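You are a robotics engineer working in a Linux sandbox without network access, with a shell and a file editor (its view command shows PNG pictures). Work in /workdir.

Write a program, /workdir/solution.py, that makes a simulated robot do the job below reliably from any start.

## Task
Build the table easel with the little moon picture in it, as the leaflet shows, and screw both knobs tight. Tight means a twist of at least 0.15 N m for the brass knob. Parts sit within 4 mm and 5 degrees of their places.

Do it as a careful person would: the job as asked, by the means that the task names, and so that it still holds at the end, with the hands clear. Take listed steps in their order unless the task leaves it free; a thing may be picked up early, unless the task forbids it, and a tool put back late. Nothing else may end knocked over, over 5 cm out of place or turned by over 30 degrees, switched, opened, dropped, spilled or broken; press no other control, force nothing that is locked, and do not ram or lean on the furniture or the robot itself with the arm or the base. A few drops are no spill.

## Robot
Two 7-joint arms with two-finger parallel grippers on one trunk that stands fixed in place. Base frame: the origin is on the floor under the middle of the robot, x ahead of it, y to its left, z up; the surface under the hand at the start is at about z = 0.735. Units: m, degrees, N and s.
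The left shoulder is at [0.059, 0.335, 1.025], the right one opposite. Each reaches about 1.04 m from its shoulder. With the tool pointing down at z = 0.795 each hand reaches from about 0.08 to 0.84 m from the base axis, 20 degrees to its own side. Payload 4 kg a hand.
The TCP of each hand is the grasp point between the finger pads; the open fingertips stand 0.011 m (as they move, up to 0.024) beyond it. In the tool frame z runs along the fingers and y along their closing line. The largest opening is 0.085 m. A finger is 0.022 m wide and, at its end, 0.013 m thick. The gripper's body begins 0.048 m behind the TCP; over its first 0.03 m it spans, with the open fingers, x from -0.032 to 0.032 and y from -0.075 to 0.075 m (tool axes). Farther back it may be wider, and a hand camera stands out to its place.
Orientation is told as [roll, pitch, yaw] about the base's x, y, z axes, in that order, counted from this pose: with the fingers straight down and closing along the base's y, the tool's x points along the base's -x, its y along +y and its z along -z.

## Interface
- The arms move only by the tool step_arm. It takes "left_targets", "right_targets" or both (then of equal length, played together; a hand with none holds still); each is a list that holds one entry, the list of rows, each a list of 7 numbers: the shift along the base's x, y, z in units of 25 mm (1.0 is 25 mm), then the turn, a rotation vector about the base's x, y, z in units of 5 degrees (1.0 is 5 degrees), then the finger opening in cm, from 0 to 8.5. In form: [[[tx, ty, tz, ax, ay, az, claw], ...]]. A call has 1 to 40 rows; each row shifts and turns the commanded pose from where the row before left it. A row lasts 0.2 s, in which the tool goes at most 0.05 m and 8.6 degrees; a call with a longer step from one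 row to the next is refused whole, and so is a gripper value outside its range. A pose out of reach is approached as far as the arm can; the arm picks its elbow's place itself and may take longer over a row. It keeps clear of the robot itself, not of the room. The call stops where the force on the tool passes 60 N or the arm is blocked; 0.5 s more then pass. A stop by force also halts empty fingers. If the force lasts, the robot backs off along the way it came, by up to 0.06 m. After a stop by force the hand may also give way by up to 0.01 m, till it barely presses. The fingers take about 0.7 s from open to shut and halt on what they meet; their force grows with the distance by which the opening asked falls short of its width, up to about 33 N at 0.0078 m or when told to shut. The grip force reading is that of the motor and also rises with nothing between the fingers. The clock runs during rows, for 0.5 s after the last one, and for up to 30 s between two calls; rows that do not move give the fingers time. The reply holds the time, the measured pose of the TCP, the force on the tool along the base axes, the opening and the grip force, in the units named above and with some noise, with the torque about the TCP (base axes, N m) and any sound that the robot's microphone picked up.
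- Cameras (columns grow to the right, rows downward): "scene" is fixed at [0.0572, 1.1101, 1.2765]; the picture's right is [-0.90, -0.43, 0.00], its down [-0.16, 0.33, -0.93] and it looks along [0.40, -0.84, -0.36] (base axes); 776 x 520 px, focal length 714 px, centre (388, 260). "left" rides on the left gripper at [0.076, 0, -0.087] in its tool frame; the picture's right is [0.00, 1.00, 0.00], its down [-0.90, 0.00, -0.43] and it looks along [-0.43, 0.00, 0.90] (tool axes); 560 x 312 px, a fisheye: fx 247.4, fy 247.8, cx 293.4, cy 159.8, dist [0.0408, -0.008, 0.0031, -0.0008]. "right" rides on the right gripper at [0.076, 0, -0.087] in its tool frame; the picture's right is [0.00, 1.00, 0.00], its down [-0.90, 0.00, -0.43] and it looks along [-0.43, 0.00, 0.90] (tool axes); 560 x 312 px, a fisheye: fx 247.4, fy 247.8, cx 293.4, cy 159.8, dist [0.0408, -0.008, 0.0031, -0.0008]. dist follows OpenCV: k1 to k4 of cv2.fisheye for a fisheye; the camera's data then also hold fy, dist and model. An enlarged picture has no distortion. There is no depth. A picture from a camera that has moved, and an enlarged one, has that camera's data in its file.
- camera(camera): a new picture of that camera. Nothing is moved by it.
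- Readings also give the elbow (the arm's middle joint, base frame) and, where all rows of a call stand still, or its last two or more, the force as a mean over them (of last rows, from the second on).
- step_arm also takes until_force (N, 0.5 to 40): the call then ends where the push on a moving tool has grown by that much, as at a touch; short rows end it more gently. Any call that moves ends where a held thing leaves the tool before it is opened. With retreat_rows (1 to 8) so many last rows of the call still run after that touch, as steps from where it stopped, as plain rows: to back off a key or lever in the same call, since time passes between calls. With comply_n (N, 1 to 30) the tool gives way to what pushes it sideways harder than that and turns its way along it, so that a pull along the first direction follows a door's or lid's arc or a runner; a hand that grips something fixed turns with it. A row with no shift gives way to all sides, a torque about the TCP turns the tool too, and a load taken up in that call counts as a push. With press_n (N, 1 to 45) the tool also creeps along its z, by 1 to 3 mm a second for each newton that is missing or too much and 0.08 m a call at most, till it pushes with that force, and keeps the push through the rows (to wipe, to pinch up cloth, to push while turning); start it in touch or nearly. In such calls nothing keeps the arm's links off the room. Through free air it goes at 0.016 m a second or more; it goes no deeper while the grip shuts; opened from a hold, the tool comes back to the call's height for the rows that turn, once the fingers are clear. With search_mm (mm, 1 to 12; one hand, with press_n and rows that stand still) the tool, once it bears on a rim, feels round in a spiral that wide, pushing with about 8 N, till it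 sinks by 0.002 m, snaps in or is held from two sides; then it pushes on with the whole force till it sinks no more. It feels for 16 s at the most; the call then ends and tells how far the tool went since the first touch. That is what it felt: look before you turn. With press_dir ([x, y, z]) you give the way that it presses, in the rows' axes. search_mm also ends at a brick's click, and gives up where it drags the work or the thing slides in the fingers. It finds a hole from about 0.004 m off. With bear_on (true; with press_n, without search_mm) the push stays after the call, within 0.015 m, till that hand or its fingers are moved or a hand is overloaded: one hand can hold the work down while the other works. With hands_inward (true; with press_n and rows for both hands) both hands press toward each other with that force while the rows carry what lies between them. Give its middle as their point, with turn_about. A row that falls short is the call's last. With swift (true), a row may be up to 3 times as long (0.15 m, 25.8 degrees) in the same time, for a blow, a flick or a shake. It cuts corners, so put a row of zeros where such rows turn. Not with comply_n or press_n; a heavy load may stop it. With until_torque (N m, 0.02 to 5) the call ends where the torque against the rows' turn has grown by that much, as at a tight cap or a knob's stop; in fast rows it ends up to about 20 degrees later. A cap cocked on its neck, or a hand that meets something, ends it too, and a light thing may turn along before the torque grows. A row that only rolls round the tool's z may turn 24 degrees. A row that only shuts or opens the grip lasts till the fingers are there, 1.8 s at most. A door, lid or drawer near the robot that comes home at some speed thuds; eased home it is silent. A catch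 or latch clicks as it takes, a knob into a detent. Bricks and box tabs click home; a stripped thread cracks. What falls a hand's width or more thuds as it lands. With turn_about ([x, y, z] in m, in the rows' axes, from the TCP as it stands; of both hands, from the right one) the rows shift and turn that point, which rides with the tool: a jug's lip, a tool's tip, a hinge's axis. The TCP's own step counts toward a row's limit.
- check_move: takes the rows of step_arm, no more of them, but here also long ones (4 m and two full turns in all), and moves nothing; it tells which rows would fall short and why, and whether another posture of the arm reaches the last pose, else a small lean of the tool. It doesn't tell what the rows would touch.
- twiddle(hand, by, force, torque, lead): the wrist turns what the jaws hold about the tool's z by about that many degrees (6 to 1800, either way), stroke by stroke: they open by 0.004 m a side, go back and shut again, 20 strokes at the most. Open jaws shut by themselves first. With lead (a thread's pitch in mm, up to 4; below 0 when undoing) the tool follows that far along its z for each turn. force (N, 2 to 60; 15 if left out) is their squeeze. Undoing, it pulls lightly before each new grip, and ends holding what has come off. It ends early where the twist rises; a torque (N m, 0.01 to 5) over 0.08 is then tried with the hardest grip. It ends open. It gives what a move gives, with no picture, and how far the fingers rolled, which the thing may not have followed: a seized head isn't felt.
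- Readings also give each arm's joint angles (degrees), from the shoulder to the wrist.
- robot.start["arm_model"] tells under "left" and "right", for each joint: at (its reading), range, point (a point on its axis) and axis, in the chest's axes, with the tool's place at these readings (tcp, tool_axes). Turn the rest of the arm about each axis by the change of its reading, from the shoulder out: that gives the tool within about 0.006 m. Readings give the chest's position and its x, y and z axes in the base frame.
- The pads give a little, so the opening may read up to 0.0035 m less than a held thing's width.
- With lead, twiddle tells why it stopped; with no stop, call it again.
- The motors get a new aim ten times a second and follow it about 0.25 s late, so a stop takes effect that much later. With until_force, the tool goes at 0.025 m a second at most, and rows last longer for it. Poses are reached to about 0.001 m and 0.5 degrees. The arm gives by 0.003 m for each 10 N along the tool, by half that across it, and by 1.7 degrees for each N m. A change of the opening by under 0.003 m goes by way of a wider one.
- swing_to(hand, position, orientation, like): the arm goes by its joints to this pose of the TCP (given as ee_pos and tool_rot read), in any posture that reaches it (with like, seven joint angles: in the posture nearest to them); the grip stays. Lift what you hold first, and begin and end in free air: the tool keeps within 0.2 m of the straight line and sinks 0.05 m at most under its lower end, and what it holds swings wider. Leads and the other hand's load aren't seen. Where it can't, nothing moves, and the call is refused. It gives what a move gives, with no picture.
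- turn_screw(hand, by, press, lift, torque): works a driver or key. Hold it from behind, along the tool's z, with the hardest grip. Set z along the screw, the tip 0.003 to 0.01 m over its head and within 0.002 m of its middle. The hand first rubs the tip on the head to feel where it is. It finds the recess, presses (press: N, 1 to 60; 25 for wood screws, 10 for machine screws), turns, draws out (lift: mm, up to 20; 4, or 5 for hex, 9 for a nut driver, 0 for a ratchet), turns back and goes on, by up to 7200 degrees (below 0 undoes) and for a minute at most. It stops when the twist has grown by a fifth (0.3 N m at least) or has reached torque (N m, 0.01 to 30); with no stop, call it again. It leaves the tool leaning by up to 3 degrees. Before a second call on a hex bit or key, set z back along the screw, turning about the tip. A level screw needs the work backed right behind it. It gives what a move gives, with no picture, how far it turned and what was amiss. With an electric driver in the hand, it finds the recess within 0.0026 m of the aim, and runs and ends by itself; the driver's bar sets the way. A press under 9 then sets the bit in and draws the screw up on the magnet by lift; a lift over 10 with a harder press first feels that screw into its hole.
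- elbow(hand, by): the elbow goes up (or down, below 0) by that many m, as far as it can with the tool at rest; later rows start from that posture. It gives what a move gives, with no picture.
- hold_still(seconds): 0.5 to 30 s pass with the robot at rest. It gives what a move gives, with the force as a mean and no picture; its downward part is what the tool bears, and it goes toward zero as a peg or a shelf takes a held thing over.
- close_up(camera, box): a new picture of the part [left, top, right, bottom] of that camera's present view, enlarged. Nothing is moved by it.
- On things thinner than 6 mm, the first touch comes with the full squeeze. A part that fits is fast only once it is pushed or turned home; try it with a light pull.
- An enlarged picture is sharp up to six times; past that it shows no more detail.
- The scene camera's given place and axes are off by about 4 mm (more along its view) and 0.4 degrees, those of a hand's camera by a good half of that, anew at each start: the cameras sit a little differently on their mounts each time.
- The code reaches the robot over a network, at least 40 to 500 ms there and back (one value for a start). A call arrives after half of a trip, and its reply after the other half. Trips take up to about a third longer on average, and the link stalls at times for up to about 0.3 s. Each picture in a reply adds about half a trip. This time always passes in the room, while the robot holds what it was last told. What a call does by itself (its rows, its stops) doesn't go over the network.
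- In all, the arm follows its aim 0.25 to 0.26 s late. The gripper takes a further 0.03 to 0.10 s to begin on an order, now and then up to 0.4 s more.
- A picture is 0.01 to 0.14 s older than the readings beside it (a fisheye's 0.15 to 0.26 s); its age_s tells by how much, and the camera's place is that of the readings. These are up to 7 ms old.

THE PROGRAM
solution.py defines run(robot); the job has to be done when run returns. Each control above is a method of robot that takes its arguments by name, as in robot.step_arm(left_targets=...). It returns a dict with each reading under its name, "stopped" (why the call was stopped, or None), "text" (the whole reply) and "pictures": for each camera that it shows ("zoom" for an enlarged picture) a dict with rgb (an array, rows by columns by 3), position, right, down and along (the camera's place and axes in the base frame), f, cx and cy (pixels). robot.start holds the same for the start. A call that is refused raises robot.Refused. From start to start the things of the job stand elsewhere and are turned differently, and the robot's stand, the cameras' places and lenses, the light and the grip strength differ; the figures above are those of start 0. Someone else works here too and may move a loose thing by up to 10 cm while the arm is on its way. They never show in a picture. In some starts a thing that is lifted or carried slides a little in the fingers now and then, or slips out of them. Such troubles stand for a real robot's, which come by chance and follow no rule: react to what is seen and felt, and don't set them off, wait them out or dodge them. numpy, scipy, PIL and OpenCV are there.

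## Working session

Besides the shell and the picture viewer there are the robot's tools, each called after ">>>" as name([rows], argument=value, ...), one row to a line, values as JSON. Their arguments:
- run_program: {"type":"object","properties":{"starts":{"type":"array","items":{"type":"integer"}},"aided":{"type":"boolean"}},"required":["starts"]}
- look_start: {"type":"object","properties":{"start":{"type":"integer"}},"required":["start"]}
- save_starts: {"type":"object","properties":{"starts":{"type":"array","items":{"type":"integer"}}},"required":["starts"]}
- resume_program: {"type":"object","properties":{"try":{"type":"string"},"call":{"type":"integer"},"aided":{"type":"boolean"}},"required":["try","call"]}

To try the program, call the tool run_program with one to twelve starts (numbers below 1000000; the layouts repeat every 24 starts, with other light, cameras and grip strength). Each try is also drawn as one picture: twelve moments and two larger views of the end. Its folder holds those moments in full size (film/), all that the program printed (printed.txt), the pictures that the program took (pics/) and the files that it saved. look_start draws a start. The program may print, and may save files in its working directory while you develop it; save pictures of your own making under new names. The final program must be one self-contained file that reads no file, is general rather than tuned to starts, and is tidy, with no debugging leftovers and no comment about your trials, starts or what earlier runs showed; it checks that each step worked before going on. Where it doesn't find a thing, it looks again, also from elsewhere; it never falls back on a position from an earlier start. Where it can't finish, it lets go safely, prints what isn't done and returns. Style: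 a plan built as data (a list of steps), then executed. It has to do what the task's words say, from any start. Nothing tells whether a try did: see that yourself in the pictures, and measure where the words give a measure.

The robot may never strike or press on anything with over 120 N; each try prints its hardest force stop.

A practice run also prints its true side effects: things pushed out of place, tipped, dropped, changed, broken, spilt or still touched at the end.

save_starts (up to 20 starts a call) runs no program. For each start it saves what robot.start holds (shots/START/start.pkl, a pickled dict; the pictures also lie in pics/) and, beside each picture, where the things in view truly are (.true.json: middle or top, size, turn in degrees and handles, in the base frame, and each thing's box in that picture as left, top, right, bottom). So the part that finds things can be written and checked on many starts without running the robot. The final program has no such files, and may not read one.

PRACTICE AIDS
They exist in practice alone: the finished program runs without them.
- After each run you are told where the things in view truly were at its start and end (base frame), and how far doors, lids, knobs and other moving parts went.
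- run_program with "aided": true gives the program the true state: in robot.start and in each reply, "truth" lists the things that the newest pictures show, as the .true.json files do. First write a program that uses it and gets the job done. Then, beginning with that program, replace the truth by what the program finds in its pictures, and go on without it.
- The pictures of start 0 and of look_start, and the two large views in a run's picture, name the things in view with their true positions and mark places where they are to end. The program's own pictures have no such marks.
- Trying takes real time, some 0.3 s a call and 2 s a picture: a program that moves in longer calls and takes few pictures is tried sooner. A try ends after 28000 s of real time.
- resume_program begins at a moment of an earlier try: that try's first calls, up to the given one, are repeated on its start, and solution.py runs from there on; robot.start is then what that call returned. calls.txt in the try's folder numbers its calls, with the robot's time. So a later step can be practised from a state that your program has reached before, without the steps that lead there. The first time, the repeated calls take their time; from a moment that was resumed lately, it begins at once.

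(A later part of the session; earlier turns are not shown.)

```bash
cd /workdir; cat src/20_shapes.py src/25_vision.py
```

```text
# ---------------------------------------------------------------- the parts and their edges

GRAZING = 0.12
SEAT = shift(z=0.0495) @ spin(X, -10)
MAST_X = (-0.05, 0.05)
MAST_LENGTH = 0.158
STUD_LENGTH = 0.022
SOCKET_DEPTH = 0.035
PLATE = 0.012
ALL_ROUND = range(0, 360, 30)


def edge(a, b, one, other, rounding=0.0, count=None):
    """Samples along an edge: point, tangent, the normals of both faces, and (rounding, 0, 0)."""
    count = count or max(2, round(np.sqrt(np.linalg.norm(b - a) / MM)))
    return np.array([[a + (b - a) * (k + 1) / (count + 1), unit(b - a), one, other, rounding * X]
                     for k in range(count)])


def box_edges(boxes, rounding=0.0):
    """The outer edges of a set of boxes."""
    found = []
    for pose, half in zip(boxes.poses, boxes.halves):
        for k, s, t in itertools.product(range(3), (-1, 1), (-1, 1)):
            along, one, other = np.roll(pose[:3, :3].T, -k, axis=0)
            length, out, up = np.roll(half, -k)
            middle = pose[:3, 3] + s * out * one + t * up * other
            found.append(edge(middle - length * along, middle + length * along, s * one, t * other, rounding * MM))
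    found = np.concatenate(found)
    aside = 0.3 * MM * (found[:, 2] - found[:, 3])
    return found[~(boxes.contain(found[:, 0] + aside) | boxes.contain(found[:, 0] - aside))]


def figure(pose, corners, count=None):
    """The rim of a hole or a painted figure in the xy plane of a pose; corners in mm."""
    points, normal = apply(pose, np.c_[corners, np.zeros(len(corners))] * MM), pose[:3, 2]
    return np.concatenate([edge(a, b, normal, normal, count=count) for a, b in zip(points, np.roll(points, 1, 0))])


def square(pose, side):
    return figure(pose, np.array([(-1, -1), (1, -1), (1, 1), (-1, 1)]) * side / 2)


def circle(pose, radius, count=16):
    angles = np.arange(count) * 2 * np.pi / count
    return figure(pose, np.c_[np.cos(angles), np.sin(angles)] * radius / np.cos(np.pi / count), 1)


def turned(rings, count=48):
    """Samples on a smooth round surface; a ring is (radius, height, tilt of its normal)."""
    found = []
    for (radius, height, tilt), angle in itertools.product(rings, np.arange(count) * 2 * np.pi / count):
        outward = np.array([np.cos(angle), np.sin(angle), 0])
        normal = outward * np.cos(np.radians(tilt)) + Z * np.sin(np.radians(tilt))
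        found.append([(radius * outward + height * Z) * MM, 0 * X, normal, normal, 0 * X])
    return np.array(found)


def pale_wood(hue, saturation, brightness):
    return ((hue > 20) & (hue < 80) & (saturation > 0.13)) | (brightness > 1.3)


def dark_wood(hue, saturation, brightness):
    return (hue < 32) & (saturation > 0.13)


def brass(hue, saturation, brightness):
    return (hue > 32) & (hue < 60) & (saturation > 0.5)


class Shape:
    """A rigid thing: its boxes, edges and colour, and its broad piece that shows from above.

    `rests` are the ways it can lie, each with the number of quarter turns that bring it to the first, its
    usual one. After any of the `spins` about its z it looks the same.
    """

    def __init__(self, name, boxes, edges, colour=None, rests=((0, np.eye(4)),), spins=(0,), inset=0.9):
        self.name, self.boxes, self.edges = name, boxes, np.concatenate(edges)
        self.colour, self.rests, self.spins = colour, rests, spins
        self.rest, self.top = rests[0][1], (self, np.eye(4))
        self.inner = boxes.grown(-inset * MM)
        self.core = (self.inner.corners()[0] + self.inner.poses[0, :3, 3]) / 2
        self.middle, self.lengthwise = self.core.mean(0), np.eye(3)[boxes.halves[0].argmax()]

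    def laid(self, pose):
        """The nearest way to rest on the table: its number of quarter turns, and the pose."""
        turns, rest = max(((turns, rest @ spin(Z, angle)) for turns, rest in self.rests for angle in self.spins),
                          key=lambda way: way[1][2, :3] @ pose[2, :3] - 0.01 * abs(TABLE_Z + way[1][2, 3] - pose[2, 3]))
        level = pose @ about(self.middle, tipping(rest[2, :3], pose[2, :3]))
        return turns, shift(z=TABLE_Z + rest[2, 3] - level[2, 3]) @ level

    def near(self, a, b, metres, degrees):
        """Whether two poses of the thing are about the same."""
        turn = tilt_between(a[:3, 2], b[:3, 2]) if len(self.spins) > 1 else angle_between(a, b)
        return turn < degrees and np.linalg.norm(apply(a, self.middle) - apply(b, self.middle)) < metres

    def lies_flat(self, pose):
        return self.near(pose, self.laid(pose)[1], 2 * MM, 4)

    def carrying(self, riders):
        """This shape with others fixed to it, each given with its pose in this one's frame."""
        whole = copy.copy(self)
        for shape, pose in riders:
            edges = shape.edges.copy()
            edges[:, :4] = edges[:, :4] @ pose[:3, :3].T
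            edges[:, 0] += pose[:3, 3]
            whole.edges = np.concatenate([whole.edges, edges])
            whole.boxes, whole.inner = whole.boxes + shape.boxes.at(pose), whole.inner + shape.inner.at(pose)
            if shape.boxes.halves[0, 0] > 0.05 and pose[2, 3] > whole.top[1][2, 3]:
                whole.top = shape, pose
        return whole

    def outline(self, eye):
        """Points and tangents of the edges that show from an eye, in the thing's own frame."""
        points, tangents, one, other, rounding = self.edges.transpose(1, 0, 2)
        sight = unit(eye - points)
        facing = np.array([(one * sight).sum(1), (other * sight).sum(1)])
        smooth = ~tangents.any(1)
        shown = np.where(smooth, np.abs(facing[0] - 0.02) < 0.07, facing.max(0) > GRAZING)
        tangents = np.where(smooth[:, None], unit(np.cross(one, sight)), tangents)
        rim = unit(np.cross(tangents, sight))
        rim *= np.sign((rim * (one + other)).sum(1, keepdims=True))
        bulge = np.where(facing.min(0)[:, None] < GRAZING, rim, unit(one + other))
        points = points + rounding[:, :1] * (bulge - one - other)
        shown[shown] = ~self.inner.hide(points[shown], eye)
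        return points[shown], tangents[shown]


def resting(boxes, *ways):
    """Rests on the table, from their numbers of quarter turns and their orientations."""
    return [(turns, shift(z=-boxes.at(turn).corners()[..., 2].min()) @ turn) for turns, turn in ways]


def slat_rests(boxes, overturned):
    """A slat is righted by way of standing it on one end."""
    return resting(boxes, (0, np.eye(4)), (2, spin(X, overturned)), (2, spin(X, 90)), (2, spin(X, -90)),
                   (1, spin(Y, 90)), (1, spin(Y, -90)))


def base_shape():
    block = Boxes.spans((-75, 75, -17, 17, -40, 0)).at(SEAT)
    feet = Boxes.spans((-79, -53, -49, 81, 0, 11), (53, 79, -49, 81, 0, 11))
    bevels = box_edges(feet, 2.2)
    sockets = [square(SEAT @ shift(x), 14.4) for x in MAST_X]
    return Shape('base', block + feet, [box_edges(block), bevels[bevels[:, 0, 2] > MM], *sockets], pale_wood)


def mast_shape():
    wood, stud = Boxes.spans((-7, 7, -7, 7, 0, 158)), Boxes.spans((-2.5, 2.5, -2.5, 2.5, 158, 180))
    edges = box_edges(wood, 2.0)
    edges[edges[:, 1, 2] != 0, 4] = 0
    thread = turned([(3, height, 0) for height in range(161, 175, 3)])
    return Shape('mast', wood + stud, [edges, thread], pale_wood, resting(wood, (0, spin(Y, 90))), (0, 90, 180, 270))


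def ledge_shape():
    boxes = Boxes.spans((-85, 85, -29, 14, 0, 12), (-85, 85, -29, -24, 12, 18))
    holes = [square(shift(x, 0, PLATE), 15.2) for x in MAST_X]
    return Shape('ledge', boxes, [box_edges(boxes), *holes], dark_wood, slat_rests(boxes, 189))


def bar_shape():
    boxes = Boxes.spans((-70, 70, -29, 14, 6, 18), (-70, 70, -29, -24, 0, 6), (-70, 70, 9, 14, 0, 6))
    holes = [circle(shift(x, 0, 0.018), 4) for x in MAST_X]
    return Shape('top bar', boxes, [box_edges(boxes), *holes], pale_wood, slat_rests(boxes, 180))


def picture_shape(thickness=15.0, moon_radii=(11.9, 16.4)):
    boxes = Boxes.spans((-75, 75, -thickness / 2, thickness / 2, 0, 110))
    moon = [circle(shift(-0.042, -0.0075, 0.0812) @ spin(X, 90), radius) for radius in moon_radii]
    return Shape('picture', boxes, [box_edges(boxes), *moon], rests=[(0, shift(z=0.008))] + resting(
        boxes, (0, np.eye(4)), (1, spin(X, -90)), (1, spin(X, 90))))


def holder_shape():
    boxes = Boxes.spans((-40, 40, -35, 35, 0, 8), (-40, 40, -18, -9, 8, 30), (-40, 40, 9, 18, 8, 30))
    return Shape('picture holder', boxes, [box_edges(boxes)])


def knob_shape():
    side = [(12.6, height, 0) for height in (2, 5, 8, 11)] + [(12.6, 12, tilt) for tilt in range(7, 36, 7)]
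    dome = [(16.2 * np.cos(a), 1.8 + 16.2 * np.sin(a), np.degrees(a)) for a in np.radians(range(39, 86, 7))]
    foot = circle(np.eye(4), 12.6, 24)
    foot[:, 2], foot[:, 3] = unit(foot[:, 0]), -Z
    rests = (0, np.eye(4)), (1, shift(z=0.0128) @ spin(Y, 90)), (2, shift(z=0.018) @ spin(Y, 180))
    return Shape('knob', Boxes.spans((-12, 12, -12, 12, 0, 18)), [turned(side + dome), foot], brass, rests,
                 ALL_ROUND, inset=3.5)


def leaflet_shape():
    face = spin(X, -29.5) @ spin(X, 90)
    boxes = Boxes.spans((-210, 210, 0, 302, -5, 0)).at(face) + Boxes.spans(
        (-210, 210, 150, 193, 0, 262), (-210, 210, 100, 150, 0, 170), (-210, 210, 50, 100, 0, 82))
    panels = [figure(face, [(x, y), (x + 101, y), (x + 101, y + 132), (x, y + 132)], 4)
              for x in (-202, -101, 0, 101) for y in (9, 141)]
    border = figure(face, [(-210, 0), (210, 0), (210, 302), (-210, 302)], 20)
    return Shape('leaflet', boxes, [border, *panels])


def table_shape():
    """The table's top, from its front edge on, with the wall and the window sill behind it."""
    boxes = Boxes.spans((0, 440, -900, 1200, -60, 0), (440, 600, -900, 1200, -60, 1200),
                        (372, 440, -900, 1200, 108, 146))
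    return Shape('table', boxes, [edge(-0.4 * Y, 0.5 * Y, Z, -X, count=90)])


BASE, MAST, LEDGE, BAR = base_shape(), mast_shape(), ledge_shape(), bar_shape()
PICTURE, HOLDER, KNOB = picture_shape(), holder_shape(), knob_shape()
LEAFLET, TABLE = leaflet_shape(), table_shape()


# ---------------------------------------------------------------- vision

ENOUGH_EDGES = 0.55
DARK, GLARE = 25, 245
ON_TABLE = (20, 20, 0.05, 0.02, 0.02, 15)
NUDGED = (2, 2, 0.05, 0.02, 0.02, 1.5)
ANYHOW = (20, 20, 6, 6, 6, 15)
COARSE = (12, 8, 5, 3, 2, 1)
MEDIUM = (5, 3, 2, 1)
FINE = (3, 2, 1.2, 0.8)
MOUNT_SPREAD = np.r_[1.7 * MM, 1.7 * MM, 3 * MM, np.radians((0.2, 0.2, 0.2))]


def twist_pose(twist):
    return frame(twist[:3], rodrigues(twist[3:]))


class View:
    """An enlarged picture. `mount` is its camera's error (shift, turn), shared by all its pictures."""

    def __init__(self, picture, mount, blockers):
        axes = np.array([picture['right'], picture['down'], picture['along']]).T
        self.given = frame(picture['position'], Rotation.from_matrix(axes).as_matrix())
        self.mount, self.blockers = mount, blockers
        self.focal, self.centre = picture['f'], np.array([picture['cx'], picture['cy']]) - 0.5
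        self.image = cv2.GaussianBlur(picture['rgb'].astype(np.float32), (0, 0), 0.7)
        pixels = self.image[::8, ::8].reshape(-1, 3)
        colourfulness = np.ptp(pixels, axis=1) / (pixels.max(1) + 1)
        dull = (colourfulness <= np.percentile(colourfulness, 50)) & (pixels.max(1) < GLARE)
        self.grey = np.median(pixels[dull], axis=0) + 1 if dull.any() else np.full(3, 200.0)

    @property
    def pose(self):
        return self.given @ twist_pose(self.mount)

    def project(self, points):
        local = apply(inverse(self.pose), points)
        return self.focal * local[..., :2] / np.maximum(local[..., 2:], 1e-4) + self.centre

    def pixels_per_mm(self, point):
        return self.focal * MM / max(apply(inverse(self.pose), point)[2], 0.08)

    def shows(self, points, blockers):
        pixels = self.project(points)
        shown = ((pixels > 5) & (pixels < np.array(self.image.shape[1::-1]) - 6)).all(1)
        shown[shown] = ~(self.blockers + blockers).hide(points[shown], self.pose[:3, 3])
        return shown

    def sample(self, pixels):
        """The colours at a two-dimensional array of pixel places."""
        return cv2.remap(self.image, pixels.astype(np.float32), None, cv2.INTER_LINEAR,
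                         borderMode=cv2.BORDER_REPLICATE)

    def tint(self, pixels):
        """Hue, saturation and brightness, relative to the grey of the picture; glare counts as very bright."""
        colours = self.sample(pixels)
        colours = colours / self.grey * (1 + (colours.max(2, keepdims=True) > GLARE))
        return cv2.split(cv2.cvtColor(colours.astype(np.float32), cv2.COLOR_RGB2HSV))

    def edges_near(self, pixels, along, window):
        """How far across its direction each edge really is, and how plainly it shows (0 to 1)."""
        steps = np.arange(-window - 2, window + 2.1, 0.5)
        across = pixels[:, None] + (along[:, ::-1] * (-1, 1))[:, None] * steps[:, None]
        profile = sum(self.sample(across + k * along[:, None]) for k in (-1.5, 0, 1.5)) / 3
        slope = np.linalg.norm(profile[:, 2:] - profile[:, :-2], axis=2) / (profile[:, 1:-1].mean(2) + DARK)
        before, here, after = slope[:, :-2], slope[:, 1:-1], slope[:, 2:]
        merit = np.sqrt(here) * np.exp(-(steps[2:-2] / window) ** 2) * ((here >= before) & (here > after))
        best = np.arange(len(pixels)), merit.argmax(1)
        finer = (before - after)[best] / ((before + after - 2 * here)[best] - 1e-9) / 4
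        plainness = ((here[best] - 0.025) / 0.075).clip(0, 1) * (merit[best] > 0)
        return steps[2:-2][best[1]] + finer.clip(-1, 1), plainness


def match(shape, pose, view, blockers, window):
    """The edges of a thing in one view: points, directions in the picture, misses and weights."""
    points, tangents = shape.outline(apply(inverse(pose), view.pose[:3, 3]))
    points, tangents = apply(pose, points), tangents @ pose[:3, :3].T
    shown = view.shows(points, blockers)
    points, pixels = points[shown], view.project(points[shown])
    along = unit(view.project(points + 1e-4 * tangents[shown]) - pixels)
    misses, weights = view.edges_near(pixels, along, window) if len(points) else (np.zeros(0),) * 2
    return points, along, misses, weights


def fit(shape, pose, views, blockers, spread=ON_TABLE, pivot=None, windows=COARSE, calibrate=False):
    """Move a pose till the thing's edges lie on those in the views.

    spread (mm and degrees, in the pivot's axes) tells how far it may be off, windows (mm) how far
    to look for an edge in each round. With calibrate, the cameras' mounts are fitted too.
    """
    pivot = frame(apply(pose, shape.middle)) if pivot is None else pivot
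    local, twist = inverse(pivot) @ pose, np.zeros(6)
    mounts = list({id(view.mount): view.mount for view in views}.values()) if calibrate else []
    spread = np.r_[np.multiply(spread[:3], MM), np.radians(spread[3:]), np.tile(MOUNT_SPREAD, len(mounts))]
    for window in windows:
        found = []
        for view in views:
            width = max(2.0, window * view.pixels_per_mm(apply(pose, shape.middle)))
            points, along, miss, weight = match(shape, pose, view, blockers, width)
            camera = view.pose
            seen, across = apply(inverse(camera), points), along[:, ::-1] * (-1, 1)
            rate = view.focal / seen[:, 2:] * np.c_[across, -(across * seen[:, :2]).sum(1) / seen[:, 2]]
            push = rate @ camera[:3, :3].T @ pivot[:3, :3]
            columns = [push, np.cross(apply(inverse(pivot), points), push)]
            columns += [-np.c_[rate, np.cross(seen, rate)] * (view.mount is mount) for mount in mounts]
            found.append((np.hstack(columns), miss, weight, np.full(len(miss), width)))
        rows, misses, weights, widths = map(np.concatenate, zip(*found))
        step, state = np.zeros(len(spread)), np.concatenate([twist, *mounts])
        for scale in (1.0, 0.5, 0.3, 0.2):
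            trust = weights / (1 + ((misses - rows @ step) / np.maximum(widths * scale, 0.5)) ** 2)
            step = np.linalg.solve((rows.T * trust) @ rows + np.diag(spread ** -2.0),
                                   (rows.T * trust) @ misses - state / spread ** 2)
        for k, unknown in enumerate([twist, *mounts]):
            unknown += step[6 * k:6 * k + 6]
        pose = pivot @ twist_pose(twist) @ local
    return pose


def support(shape, pose, views, blockers, tolerance=0.6):
    """How well the views bear out a pose: the weight of the evidence, and the share of edges found."""
    hits, coloured = [], [0.5]
    for view in views:
        width = max(1.2, tolerance * view.pixels_per_mm(apply(pose, shape.middle)))
        points, _, misses, weights = match(shape, pose, view, blockers, 2 * width)
        if len(points):
            washed_out = (weights < 0.3) & (view.sample(view.project(points)[None])[0, :, 1] > GLARE)
            hits.extend((weights * np.exp(-(misses / width) ** 2 / 2))[~washed_out])
        core = apply(pose, shape.core)
        core = core[view.shows(core, blockers)]
        if shape.colour and len(core):
            coloured.extend(shape.colour(*view.tint(view.project(core)[None]))[0])
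    found = sum(hits) * min(1.0, 2 * np.mean(coloured))
    return found - 0.45 * len(hits), found / max(len(hits), 25)


def best_fit(shape, guesses, views, blockers, tolerance=0.6, allowed=lambda pose: True, enough=ENOUGH_EDGES, **options):
    """Of several guesses, the fitted pose that the views bear out best, or None; in a near tie, the first."""
    poses = list(filter(allowed, (fit(shape, guess, views, blockers, **options) for guess in filter(allowed, guesses))))
    rated = [(*support(shape, pose, views, blockers, tolerance), k) for k, pose in enumerate(poses)]
    borne_out = [(evidence + 2 * (k == 0), k) for evidence, share, k in rated if share > enough]
    return poses[max(borne_out)[1]] if borne_out else None


def table_grid(area, cell, height):
    x, y = np.meshgrid(np.arange(*area[0], cell), np.arange(*area[1], cell))
    return np.dstack([x, y, np.full_like(x, TABLE_Z + height)])


def shown_on_grid(view, grid, blockers, every=4):
    coarse = grid[every // 2::every, every // 2::every]
    shown = view.shows(coarse.reshape(-1, 3), blockers).reshape(coarse.shape[:2])
    return cv2.resize(shown.astype(np.float32), grid.shape[1::-1])


def peaks(score, count, apart):
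    score = score.copy()
    for _ in range(count):
        _, best, _, (column, row) = cv2.minMaxLoc(score)
        if best > 0.15:
            yield best, (row, column)
        cv2.circle(score, (column, row), apart, 0, -1)


def edge_maps(views, blockers, grid):
    """For each of eight directions, how plainly the views show an edge at the points of a level grid."""
    maps, seen = np.zeros((8, *grid.shape[:2]), np.float32), 0
    for view in views:
        flat, shown = np.log(view.sample(view.project(grid)) + 60), shown_on_grid(view, grid, blockers)
        gx, gy = cv2.Sobel(flat, -1, 1, 0), cv2.Sobel(flat, -1, 0, 1)
        slopes = [np.linalg.norm(gx * np.sin(a) - gy * np.cos(a), axis=2) for a in np.arange(8) * np.pi / 8]
        for k in range(8):
            plain = ((slopes[k] - slopes[k - 4] - 0.15) / 0.6).clip(0, 1).astype(np.float32)
            maps[k] += shown * cv2.GaussianBlur(cv2.dilate(plain, None), (0, 0), 0.8)
        seen = seen + shown
    return maps / np.maximum(seen, 1)


def top_rim(shape, rest):
    """Points and directions of the edges round the top of a thing at rest."""
    points = apply(rest, shape.edges[:, 0])
    tangents, one, other = (shape.edges[:, k] @ rest[:3, :3].T for k in (1, 2, 3))
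    level = tangents.any(1) & (np.abs(tangents[:, 2]) < 0.3) & (np.maximum(one[:, 2], other[:, 2]) > 0.7)
    rim = level & (points[:, 2] > points[level, 2].max() - 0.007)
    return points[rim], tangents[rim]


def guess_by_outline(shape, stances, views, blockers, area, cell=0.0025, layer=0.005):
    """Scored poses at which the rim of the thing's top lies on edges in the views.

    A stance is a rest, the slope at which the thing leans, and its height over the table.
    """
    spots, pad, yaws = table_grid(area, cell, 0), int(0.1 / cell), np.arange(0, 360, 5)
    rows, columns = spots.shape[:2]

    @functools.lru_cache(None)
    def maps(level):
        return np.pad(edge_maps(views, blockers, spots + level * layer * Z), ((0, 0), (pad, pad), (pad, pad)))

    for rest, slope, height in stances:
        points, tangents = top_rim(shape, rest)
        middle = (points.max(0) + points.min(0)) / 2
        lean = shift(z=height + middle[2] + np.ptp(points[:, 0]) / 2 * np.sin(np.radians(slope))) @ spin(Y, slope)
        rim, scores = apply(lean, points - middle), []
        for yaw in yaws:
            cells = np.round(apply(spin(Z, yaw), rim) / (cell, cell, layer)).astype(int) + (pad, pad, 0)
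            ways = np.round((heading(tangents.T) + yaw) / 22.5).astype(int) % 8
            scores.append(sum(maps(level)[way, j:j + rows, i:i + columns] for (i, j, level), way in zip(cells, ways)))
        for (score, at), flip in itertools.product(peaks(np.max(scores, axis=0) / len(rim), 5, int(0.015 / cell)), (0, 180)):
            yaw = yaws[np.argmax([found[at] for found in scores])]
            yield score, on_table(*spots[at][:2], yaw) @ lean @ spin(Z, flip) @ shift(*-middle) @ rest


def guess_by_colour(shape, stances, views, blockers, area, cell=0.0025):
    """Scored poses at which a small round thing lies on a spot of its colour."""
    for rest, _, height in stances:
        middle = apply(rest, shape.middle)
        grid = table_grid(area, cell, height + middle[2])
        shown = [shown_on_grid(view, grid, blockers) for view in views]
        spots = sum(s * shape.colour(*view.tint(view.project(grid))) for s, view in zip(shown, views))
        spots = spots / np.maximum(sum(shown), 1)
        spots = cv2.GaussianBlur(spots, (0, 0), 0.006 / cell) - cv2.GaussianBlur(spots, (0, 0), 0.02 / cell)
        for score, at in peaks(spots, 4, int(0.02 / cell)):
            for turn in range(0, 360, 120 if abs(rest[2, 2]) > 0.5 else 45):
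                yield score, on_table(*grid[at][:2], turn) @ shift(2 * MM, 0, height) @ shift(*-middle[:2]) @ rest


def guess(shape, stances, views, blockers, area):
    """Poses at which a thing may lie in an area of the table, the likeliest first."""
    scored = (guess_by_colour if shape is KNOB else guess_by_outline)(shape, stances, views, blockers, area)
    return [pose for _, pose in sorted(scored, key=lambda option: -option[0])]


def has_room(shape, pose, blockers):
    return shape.boxes.at(pose).gap(blockers) > -6 * MM


def search(shape, views, blockers, area, tolerance=0.6):
    """The pose of a thing that rests somewhere on the table in its usual way, or None."""
    top, where = shape.top
    guesses = [pose @ inverse(where) for pose in guess(top, [(shape.rest @ where, 0, 0)], views, blockers, area)]
    return best_fit(shape, guesses, views, blockers, tolerance, lambda pose: has_room(shape, pose, blockers),
                    windows=MEDIUM if shape is KNOB else COARSE)


def clutter(views, known, area, cell=0.005, coarse=4):
    """Columns that hold all the colourful things on the table which are not among the known ones."""
    grid = table_grid(area, cell, 0)
    heights, verdicts = np.zeros(grid.shape[:2], np.float32), []
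    for view in views:
        hue, saturation, brightness = view.tint(view.project(grid))
        colourful = (saturation > 0.25) & (brightness > 0.5) & ((hue < 185) | (hue > 260))
        colourful = cv2.dilate(cv2.erode(colourful.astype(np.float32), np.ones((2, 2))), None)
        verdicts.append((2 * colourful - 1) * (shown_on_grid(view, grid, known.grown(0.008), 1) > 0.5))
    standing = np.ones(grid.shape[:2], bool)
    for height in np.arange(0.01, 0.14, 0.01):
        votes = []
        for view, verdict in zip(views, verdicts):
            eye = view.pose[:3, 3]
            behind = eye + (grid - eye) * (eye[2] - TABLE_Z) / (eye[2] - TABLE_Z - height)
            places = (behind - grid[0, 0])[..., :2] / cell
            votes.append(cv2.remap(verdict, places.astype(np.float32), None, cv2.INTER_NEAREST))
        filled = (np.min(votes, axis=0) >= 0) & (np.sum(votes, axis=0) >= 2)
        heights[filled & standing] = height + 0.01
        standing &= cv2.dilate(filled.astype(np.uint8), np.ones((5, 5))) > 0
    tops = cv2.dilate(heights, np.ones((coarse, coarse)), anchor=(0, 0))[::coarse, ::coarse]
    middles = grid[::coarse, ::coarse][tops > 0] + (coarse - 1) * cell / 2 * (X + Y)
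    return Boxes([frame(middle) for middle in middles],
                 [(coarse * cell / 2, coarse * cell / 2, top) for top in tops[tops > 0]])
```

```bash
cd /workdir; cat src/60_finding.py; cat dev/rl.py dev/tail.py dev/u4.py dev/show.py dev/tr.sh
```

```text
# ---------------------------------------------------------------- finding the parts

KIT = (BASE, PICTURE, LEDGE, BAR, MAST, MAST, KNOB, KNOB)
MORE_SPOTS = ((0.25, 0.1), (0.25, 0.35), (0.05, 0.15), (0.1, -0.15), (0.1, -0.42), (0.3, 0.22), (0.12, 0.5))


def look_down(work, x, y, lean=0):
    """A wide picture of the table around a point, which is given from the table's front edge."""
    arm = work.arm_at(y)
    work.go(arm, arm.within_reach(viewpoint(np.array([work.edge + x, y, TABLE_Z]), 0.43, 0, lean, 180)))
    return work.picture(arm)


def find_table(work):
    """Find the table's front edge and the leaflet that stands on it."""
    views = []
    for x, y, yaw in ((0.55, 0.22, 90), (0.5, 0.25, 180)):
        for arm in work.arms:
            work.go(arm, viewpoint(np.array([x, y * arm.side, TABLE_Z]), 0.45, 0, 0, yaw * arm.side))
        views += [work.picture(arm) for arm in work.arms]
    table = best_fit(TABLE, [on_table(x, 0, 0) for x in np.arange(0.2, 0.7, 0.015)], views, Boxes(), 3.5,
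                     spread=(20, 0.01, 0.01, 0.01, 0.01, 0.3))
    if table is None:
        raise Trouble('the edge of the table is not in sight')
    work.edge = table[0, 3]
    for arm in work.arms:
        arm.park = viewpoint(np.array([work.edge + 0.15, 0.28 * arm.side, TABLE_Z]), 0.45, -45 * arm.side, 12, 180)
        work.park(arm)
    work.views = views + [work.picture(arm) for arm in work.arms]
    guesses = [on_table(work.edge + x, y, -90) for x in (0.21, 0.235) for y in np.arange(-0.45, 0.15, 0.02)]
    leaflet = best_fit(LEAFLET, guesses, work.views, Boxes(), 3.5, spread=(20, 20, 0.05, 0.02, 0.02, 3))
    if leaflet is None:
        raise Trouble('the leaflet is not in sight')
    work.leaflet = LEAFLET.boxes.at(leaflet)
    work.room = TABLE.boxes.at(on_table(work.edge, 0, 0)) + work.leaflet.grown(0.004)


def more_and_more(work, views):
    """The views as they are, and then again and again with one more, from another place."""
    yield views
    for spot in MORE_SPOTS:
        views.append(look_down(work, *spot, lean=10))
        yield views


def search_table(work, shape, views, part=None, tolerance=0.6):
    """Find a thing that rests on the table in its usual way."""
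    for views in more_and_more(work, views):
        pose = search(shape, views, work.screens(part), work.area, tolerance)
        if pose is not None:
            return pose
    raise Trouble(f'the {shape.name} is not in sight')


def calibrate(work, base, views):
    """Find how each camera sits on its hand, from near views of the base."""
    for arm in work.arms:
        for yaw, lean, azimuth in ((180, 15, 0), (90, 25, -90), (250, 10, -45)):
            work.go(arm, arm.within_reach(viewpoint(base.middle, 0.24, azimuth * arm.side, lean, yaw * arm.side)))
            views = views + [work.picture(arm, [base])]
        work.park(arm)
    base.pose = fit(BASE, base.pose, views, work.leaflet, windows=(8, 6, 4, 3, 2, 1, 1), calibrate=True)
    if min(support(BASE, base.pose, [view], work.leaflet)[1] for view in views[-6:]) < ENOUGH_EDGES:
        raise Trouble('the base did not stay in its place')


def find_holder(work, views):
    """Fit the holder that the picture stands in; where it does not show well, it is taken to be right under it."""
    picture = work.one(PICTURE)
    standing = picture.pose
    if not work.all(HOLDER):
        work.parts.append(Part(HOLDER, standing))
    holder = work.one(HOLDER)
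    holder.pose, holder.lost = HOLDER.laid(standing)[1], False
    picture.put(standing, None)
    work.refit(holder, views, (3, 3, 0.05, 0.02, 0.02, 1), holder.pose,
               [shift(x * MM) for x in (0, 6, -6, 12, -12, 18, -18)], FINE)
    picture.put(standing, holder)


def find_parts(work):
    """Find every part of the kit, and note where other things stand."""
    views, work.views, work.parts = work.views, [], []
    for x, ys in ((0.16, (0.62, 0.42, 0.08)), (0.12, (-0.08, -0.42))):
        views += [look_down(work, x, y) for y in ys]
        work.park(work.arm_at(ys[0]))
    for shape in KIT:
        work.parts.append(Part(shape, search_table(work, shape, views, tolerance=3.5 if shape is BASE else 0.6)))
        if shape is BASE:
            calibrate(work, work.one(BASE), views)
        if shape is PICTURE:
            find_holder(work, views)
    work.room += clutter(views, work.solids() + work.leaflet, ((work.edge + 0.005, work.edge + 0.435), (-0.8, 0.9)))


# ---------------------------------------------------------------- finding a part again

def free_places(work, shape):
    taken = [part.place for part in work.all(shape)]
    return [place for place in FITTINGS[shape].places if not any(place is other for other in taken)]


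def caught_at(work, shape, pose):
    """The free place on the easel that a thing at this pose is part of the way into, or None."""
    for place in free_places(work, shape) if shape in FITTINGS else ():
        local = inverse(work.one(BASE).pose @ SEAT @ place) @ pose
        x, y, height = apply(local, shape.middle) - shape.middle
        if np.hypot(x, y) < 0.015 and -0.005 < height < FITTINGS[shape].entry + 0.03 and local[2, 2] > 0.9:
            return place
    return None


def search_anyhow(work, part, views, area, ruled_out, enough):
    """The pose of a part that may lie any way up, on other things or on its way into the easel; or None."""
    shape, screens, seat = part.shape, work.screens(part), work.one(BASE).pose @ SEAT
    taken = work.room.at(shift(z=-0.005)) + ruled_out

    def allowed(pose):
        gap = shape.boxes.at(pose).gap(screens)
        rests = gap > -6 * MM and (gap < 8 * MM or shape.near(pose, shape.laid(pose)[1], 8 * MM, 12))
        return has_room(shape, pose, taken) and (rests or caught_at(work, shape, pose) is not None)

    ways = ((0, 0), (0, 0.012), (0, 0.03), (0, 0.055)) if shape is KNOB else ((0, 0), (0, 0.014), (6, 0), (13, 0), (22, 0))
    stances = [(rest, slope, height) for _, rest in shape.rests for slope, height in ways
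               if shape.boxes.at(rest).corners()[..., 2].max() < 0.05 or not (slope or height)]
    guesses = list(itertools.islice(filter(allowed, guess(shape, stances, views, screens, area)), 100))
    guesses += [seat @ place @ shift(z=height) @ about(shape.middle, tilt) for place in free_places(work, shape)
                for height in np.arange(0, FITTINGS[shape].entry + 0.012, 0.011)
                for tilt in (np.eye(4), spin(Y, 6), spin(Y, -6), spin(X, 12))]
    return best_fit(shape, guesses, views, screens, 0.8, allowed, enough, spread=ANYHOW,
                    windows=MEDIUM if shape is KNOB else COARSE)


def look_around(work, part):
    """Near pictures of a part, from three sides."""
    idle = [arm for arm in work.arms if not work.held(arm)]
    arm, views = max(idle, key=lambda arm: arm.slack(frame(part.middle) @ DOWN)), []
    for leans in ((10, 25), (35, 50), (35, 50)):
        work.aim(arm, [part], 0.27, leans, lambda sight: -sum(sight @ view.pose[:3, 2] for view in views))
        views.append(work.picture(arm, [part]))
    return views


def note_how_it_lies(work, part, views):
    """A part that was found may lie flat on the table, stand in its holder, or have dropped into its place."""
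    flat, place = part.shape.laid(part.pose)[1], caught_at(work, part.shape, part.pose)
    if place is not None:
        in_base = SEAT @ FITTINGS[part.shape].settling @ place
        if sits(work, part, in_base, views):
            part.carrier, part.local, part.place = work.one(BASE), in_base, place
    elif part.shape.near(part.pose, flat, 2.5 * MM, 10):
        part.pose = flat
        work.refit(part, views, NUDGED, windows=FINE)
        if part.shape is PICTURE and abs(flat[2, 3] - TABLE_Z - PICTURE.rest[2, 3]) < 0.1 * MM:
            find_holder(work, views)


def find_fallen(work, part, views):
    """Find a part however it lies: roughly from above, and then from near by."""
    ruled_out = Boxes()
    for views in more_and_more(work, views):
        pose = search_anyhow(work, part, views, work.area, ruled_out, 0.4)
        if pose is not None:
            part.put(pose, None)
            near, area = look_around(work, part), [(at - 0.13, at + 0.13) for at in part.middle[:2]]
            pose = search_anyhow(work, part, near, area, Boxes(), 0.6)
            if pose is not None:
                part.pose = pose
                return note_how_it_lies(work, part, near)
            ruled_out += part.boxes()
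    raise Trouble(f'the {part.shape.name} is not in sight')


def has_moved(work, part, views):
    """Whether the views show the place of a loose part, but not the part."""
    screens, core = work.screens(part), apply(part.pose, part.shape.core)
    in_sight = max(view.shows(core, screens).mean() for view in views) > 0.7
    return in_sight and support(work.whole(part), part.pose, views, screens, 2.0)[1] < 0.4


def review(work):
    """Get ready for a move: find the parts that are not where they were, and park the hands, empty."""
    idle = [arm for arm in work.arms if not work.held(arm)]
    for arm in idle:
        work.park(arm)
    views = [work.picture(arm) for arm in idle]
    for part in work.parts:
        if part.place is None and part.shape is not HOLDER and not any(map(part.rides, work.arms)):
            part.lost = part.lost or has_moved(work, part, views)
    picture, holder = work.one(PICTURE), work.one(HOLDER)
    if picture.carrier is holder:
        picture.lost = holder.lost = picture.lost or holder.lost
    for part in work.parts:
        if part.lost and part.shape in FITTINGS:
            find_fallen(work, part, views)
        elif part.lost:
            part.pose = search_table(work, work.whole(part), views, part, 1.5)
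        part.lost = False
    for arm in work.arms:
        if work.held(arm):
            put_back(work, arm)
        work.park(arm)


"""load real-run logs"""
from lib import *
import lib,io,os,warnings
warnings.filterwarnings('ignore', message='Gimbal')
class U(pickle.Unpickler):
    def find_class(s,m,n): return lib.__dict__[n] if n in('Part','Arm','Workplace','Boxes','View','Grip','Move') else super().find_class(m,n)
    def persistent_load(s,p):
        if p[0]=='shape': return next(v for v in lib.__dict__.values() if isinstance(v,Shape) and v.name==p[1])
        if p[0]=='robot': return None
        return list(FITTINGS.values())[p[1]].places[p[2]]
def rundir(r): return glob.glob(f'/workdir/runs/{r}')[0] if '_' in r else None
def checkpoint(r,n):
    k,state,start=U(open(f'/workdir/runs/{r}/cp{n}.pkl','rb')).load(); w=Workplace.__new__(Workplace); w.__dict__.update(state); w.start=start; return w
def records(r,name):
    out=[]
    with open(f'/workdir/runs/{r}/{name}.pkl','rb') as f:
        try:
            while True: out.append(pickle.load(f))
        except EOFError: return out
SH={v.name:v for v in lib.__dict__.values() if isinstance(v,Shape)}
def mkview(d,mount=None):
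    g=d['given']; v=View(dict(rgb=cv2.imdecode(d['jpg'],1),position=g[:3,3],right=g[:3,0],down=g[:3,1],along=g[:3,2],f=d['focal'],cx=d['centre'][0]+.5,cy=d['centre'][1]+.5),d['mount'] if mount is None else mount,Boxes(*d['blockers'])); v.n=d['n']; v.arm=d['arm']; v.parts=d['parts']; return v
def views(r):
    if os.path.exists(f'/workdir/runs/{r}/views.pkl'): return {d['n']:d for d in records(r,'views')}
    return {d['n']:d for d in (pickle.load(open(f,'rb')) for f in glob.glob(f'/workdir/runs/{r}/view*.pkl'))}
def fmt(pose): return '(%.1f %.1f %.1f | %.1f %.1f %.1f)' % (*(pose[:3, 3] * 1e3), *Rotation.from_matrix(pose[:3, :3]).as_euler('xyz', degrees=True))


# ================= development wrapper =================
import pickle, sys, time, traceback, io, glob, os, warnings
warnings.filterwarnings('ignore', message='Gimbal')
_RESUME = None  # (run folder, checkpoint name)
_run = run
class _P(pickle.Pickler):
    def persistent_id(s, o):
        if isinstance(o, Shape): return ('shape', o.name)
        if isinstance(o, _Log): return ('robot',)
        if isinstance(o, np.ndarray) and o.shape == (4, 4):
            for i, f in enumerate(FITTINGS.values()):
                for j, p in enumerate(f.places):
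                    if p is o: return ('place', i, j)
        if isinstance(o, (Part, Arm, Workplace, Boxes, View)): return None
    def reducer_override(s, o):
        return NotImplemented
class _U(pickle.Unpickler):
    def find_class(s, m, n):
        return globals()[n] if n in ('Part', 'Arm', 'Workplace', 'Boxes', 'View', 'Grip', 'Move') else super().find_class(m, n)
    def persistent_load(s, p):
        if p[0] == 'shape': return next(v for v in globals().values() if isinstance(v, Shape) and v.name == p[1])
        if p[0] == 'robot': return _state['robot']
        return list(FITTINGS.values())[p[1]].places[p[2]]
_state = {}
def _note(*a):
    with open('trace.txt', 'a') as f: print(*a, file=f)
def _fmt(pose):
    return '(%.1f %.1f %.1f | %.1f %.1f %.1f)' % (*(pose[:3, 3] * 1e3), *Rotation.from_matrix(pose[:3, :3]).as_euler('xyz', degrees=True))
class _Log:
    def __init__(s, robot, start=None, n=0):
        s.r, s.start, s.Refused, s.n, s.clock, s.truth = robot, start or robot.start, robot.Refused, n, 0, None
    def __getattr__(s, name):
        def call(**k):
            s.n += 1
            who = '/'.join(f.name for f in traceback.extract_stack()[-7:-1] if f.name not in ('order', 'call', '<lambda>', 'run', '_run', 'wrapped'))
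            try: r = getattr(s.r, name)(**k)
            except s.Refused as e:
                _note(s.n, name, 'REFUSED', e, who); raise
            s.clock = r.get('clock', s.clock)
            opts = {a: (np.round(v, 3).tolist() if not isinstance(v, str) else v) for a, v in k.items() if 'targets' not in a}
            line = ''
            for h in ('left', 'right'):
                if (h + '_targets' in k or k.get('hand') == h) and h + '_ee_pos' in r:
                    line += ' %s n%d p%s r%s F%s T%s w%.1f' % (h[0].upper(), len(k.get(h + '_targets', [[]])[0]), np.round(np.array(r[h + '_ee_pos']) * 1e3, 1).tolist(), r[h + '_tool_rot'], r[h + '_ft_force'], r[h + '_wrist_torque'], r[h + '_gripper_width'] * 1e3)
            extra = [l for l in r['text'].split('\n') if not l.startswith(("left_", "right_", "clock", "chest", "truth", "stopped")) and 'joints allow' not in l and 'as far as the arm can: row 1' not in l and l.strip()] if name not in ('close_up', 'camera') else ''
            _note(s.n, 't%.1f' % s.clock, name, opts or '', line, 'STOP[%s]' % r['stopped'].replace('the force on the tool changed by as much as was asked', 'touch').replace('; the commanded pose now lies on the row\'s line, as far along as the tool got', '').replace('stopped in ', '').replace('; the commanded pose is now the measured one', '') if r.get('stopped') else '', str(extra)[:400] if extra else '', '<%s>' % who)
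            if name in ('close_up', 'camera') and r.get('truth'):
                s.truth = r['truth']
                with open('truth.pkl', 'ab') as f: pickle.dump((s.n, r['truth']), f)
            return r
        return call
_refit = Workplace.refit
def wrapped(self, part, views, *a, **k):
    before = part.pose
    ok = _refit(self, part, views, *a, **k)
    sh = [round(float(support(self.whole(part), part.pose, [v], self.screens(part))[1]), 2) for v in views[-4:]]
    _note('   refit', part.shape.name, round(float(ok), 2) or False, _fmt(part.pose), 'moved', _fmt(inverse(before) @ part.pose), sh)
    with open('fits.pkl', 'ab') as f:
        pickle.dump(dict(n=self.robot.n, name=part.shape.name, ok=ok, before=before, pose=part.pose, views=[(v.n, v.mount.copy(), v.blockers.poses, v.blockers.halves) for v in views],
                         parts=[(p.shape.name, p.pose) for p in self.parts], k=self.parts.index(part) if part in self.parts else -1), f)
    return ok
Workplace.refit = wrapped
_picture = Workplace.picture
def _pic(self, arm, *a, **k):
    v = _picture(self, arm, *a, **k); v.n = self.robot.n
    with open('view%d.pkl' % v.n, 'wb') as f:
        pickle.dump(dict(n=v.n, arm=arm.name, given=v.given, focal=v.focal, centre=v.centre, jpg=cv2.imencode('.jpg', _state['rgb'], [cv2.IMWRITE_JPEG_QUALITY, 97, cv2.IMWRITE_JPEG_SAMPLING_FACTOR, cv2.IMWRITE_JPEG_SAMPLING_FACTOR_444])[1], blockers=(v.blockers.poses, v.blockers.halves), mount=arm.mount.copy(),
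                         parts=[(p.shape.name, p.pose) for p in self.parts]), f)
    return v
Workplace.picture = _pic
_vinit = View.__init__
def _vi(self, picture, *a):
    _state['rgb'] = picture['rgb']; _vinit(self, picture, *a)
View.__init__ = _vi
_sits = sits
def sits(work, part, in_base, views):
    ok = _sits(work, part, in_base, views)
    target, tilt = work.one(BASE).pose @ in_base, 0.02 if part.shape is KNOB else 2
    pose = fit(part.shape, target, views, work.screens(part), spread=(2, 2, 3, tilt, tilt, tilt), pivot=target @ frame(part.shape.middle), windows=MEDIUM)
    _note('   sits', part.shape.name, ok, _fmt(inverse(target @ frame(part.shape.middle)) @ pose @ frame(part.shape.middle)), [round(float(support(part.shape, pose, [v], work.screens(part), 1.0)[1]), 2) for v in views])
    return ok
_search_anyhow = search_anyhow
def search_anyhow(work, part, views, *a):
    t0 = time.process_time(); pose = _search_anyhow(work, part, views, *a)
    _note('   anyhow', part.shape.name, [v.n for v in views], pose is not None and (_fmt(pose), part.shape.laid(pose)[0], part.shape.lies_flat(pose), [round(float(support(part.shape, pose, [v], work.screens(part), 0.8)[1]), 2) for v in views]), 'cpu%.0f' % (time.process_time() - t0))
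    return pose
_pick_up = pick_up
def pick_up(work, move):
    _note('   MOVE', move.part.shape.name, move.arm.name, 'grip', _fmt(move.grip.pose), 'from', _fmt(move.part.pose), 'to', _fmt(move.target), 'mount' if move.place is not None else 'SHIFT')
    return _pick_up(work, move)
def _checkpointed(k, step):
    def action(work, *a):
        _note('==', k, step.words, 'call', work.robot.n, 'cpu%.0f' % time.process_time())
        try:
            state = dict(work.__dict__); state.pop('views', None)
            sys.modules.setdefault(Part.__module__, type(sys)('m')).__dict__.update({c.__name__: c for c in (Part, Arm, Workplace, Boxes, View, Grip, Move)})
            with open('cp%d.pkl' % work.robot.n, 'wb') as f: _P(f).dump((k, state, work.robot.start))
        except Exception as e: _note('no checkpoint', repr(e))
        try: return step.action(work, *a)
        except Exception as e:
            _note('!! TROUBLE' if isinstance(e, Trouble) else '!! TROUBLE CRASH ' + traceback.format_exc(), e, '/'.join(f.name for f in traceback.extract_tb(e.__traceback__)[1:])); raise
        finally:
            for p in work.parts: _note('     ', p.shape.name, _fmt(p.pose), 'placed' if p.place is not None else '', 'lost' if p.lost else '')
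    return step._replace(action=action)
def run(robot):
    global PLAN, Workplace
    np.set_printoptions(suppress=True, linewidth=200, precision=3)
    steps = [_checkpointed(k, s) for k, s in enumerate(PLAN)]
    log = _state['robot'] = _Log(robot)
    if _RESUME:
        with open('%s/cp%d.pkl' % _RESUME, 'rb') as f: _, state, log.start = _U(f).load()
        log.n = _RESUME[1]
        def init(self, robot): self.__dict__.update(state); self.views = []; _FIX(self)
        Workplace.__init__ = init
    PLAN[:] = steps[:_LAST]
    if _EXP:
        def exp(work):
            r = work.robot.hold_still(seconds=0.5)
            for a in work.arms: a.read(r); a.aim = a.pose; a.claw = min(OPEN, a.width)
            _state['done'] = True; _EXP(work)
        PLAN[:] = [Step('experiment', exp, (), lambda w: 'done' in _state)]
    try: _run(log)
    except Exception:
        print(sys.exc_info()[1], '/'.join('%s:%d' % (f.name, f.lineno) for f in traceback.extract_tb(sys.exc_info()[2])[3:]))
    _note('END t', log.clock, 'calls', log.n, 'cpu', time.process_time())
_LAST = None
_FIX = lambda work: None
_EXP = None
from rl import *
import re,time
def poses(r):
    cur={}; out={}
    for l in open(f'/workdir/runs/{r}/trace.txt'):
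        m=re.match(r'(\d+) ',l)
        if not m: continue
        for h,p,rot,w in re.findall(r' ([LR]) n\d+ p(\[.*?\]) r(\[.*?\]) F.*? w([\d.]+)',l):
            cur['left' if h=='L' else 'right']=(frame(np.array(eval(p))*MM,Rotation.from_euler('xyz',eval(rot),degrees=True).as_matrix())@DOWN,float(w)*MM)
        out[int(m[1])]=(dict(cur),l)
    return out
def state(r,n,D,P):
    cps=sorted(int(re.search(r'cp(\d+)',f)[1]) for f in glob.glob(f'/workdir/runs/{r}/cp*.pkl')); w=checkpoint(r,max(c for c in cps if c<n))
    for a in w.arms: a.pose,a.width=P[n][0][a.name]
    for p,(nm,pose) in zip(w.parts,D[n]['parts']):
        if p.place is None: p.put(pose,None)
        else: p.pose=pose
    return w
if __name__=='__main__':
  for r in sys.argv[1:]:
    D=views(r); P=poses(r)
    for n in sorted(D):
        if 'line_up/_pic' not in P[n][1]: continue
        w=state(r,n,D,P); arm=[a for a in w.arms if a.name==D[n]['arm']][0]
        if arm.width>.07: continue
        part=min((p for p in w.parts if p.place is None and p.shape in FITTINGS),key=lambda p:np.linalg.norm(p.middle-arm.pose[:3,3])); part.put(part.pose,arm)
        v=mkview(D[n]); before=part.local; w.picture=lambda *a:v; t0=time.time()
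        el=gripped_elsewhere(w,arm); sh=find_in_hand(w,arm,[v])
        print(r,n,part.shape.name,'elsewhere' if el else '-', '%.2f'%sh,fmt(part.local@inverse(before)),'near' if part.shape.near(part.local,before,3*MM,7) else 'SLID','%.1fs'%(time.time()-t0))
from rl import *
# show.py run n1 n2 ... : views with believed parts overlaid (parts as after the last fit that used the view)
r=sys.argv[1]; D=views(r); F=records(r,'fits'); ims=[]
for n in map(int,sys.argv[2:]):
    v=mkview(D[n]); parts=v.parts
    for f in F:
        if n in [x[0] for x in f['views']]: parts=f['parts']
    inner=lambda k:Boxes.join(SH[a].inner.at(p) for j,(a,p) in enumerate(parts) if j!=k)
    sc=min(640/v.image.shape[1],480/v.image.shape[0]); im=cv2.resize(np.ascontiguousarray((255*(v.image/255.)**.75).astype(np.uint8)[...,::-1]),None,fx=sc,fy=sc); txt=''
    for k,(a,p) in enumerate(parts):
        wd=max(1.2,.6*v.pixels_per_mm(apply(p,SH[a].middle)))
        pts,al,m,w=match(SH[a],p,v,inner(k),2*wd)
        for u,mm,ww in zip((v.project(pts)+.5)*sc-.5,m,w): cv2.circle(im,(int(u[0]*16),int(u[1]*16)),20,(255,0,0) if ww>.5 and abs(mm)<wd else (0,0,255),-1,cv2.LINE_AA,4)
        if len(pts)>5: txt+=' %s %.2f'%(a[:4],support(SH[a],p,[v],inner(k))[1])
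    print(n,v.arm,v.image.shape,'px/mm %.1f'%v.pixels_per_mm(parts[0][1][:3,3]),txt); o=np.zeros((480,640,3),np.uint8); o[:im.shape[0],:im.shape[1]]=im; ims.append(o)
sheet(ims,2)
#!/bin/bash
# tr.sh run from to : compact trace
awk -v a=$2 -v b=$3 '/^[0-9]/{n=$1} n>=a&&n<=b' /workdir/runs/$1/trace.txt | grep -v close_up | sed -E "s/\[\"(left|right) joints allow[^\"]*\"(\]|, )//; s/step_arm +//; s/travel\/drive/tr/; s/\/drive>/>/; s/<.*\/([a-z_]+\/[a-z_]+)>/<\1>/; s/, / /g; s/'//g" | cut -c1-${4:-200}
```

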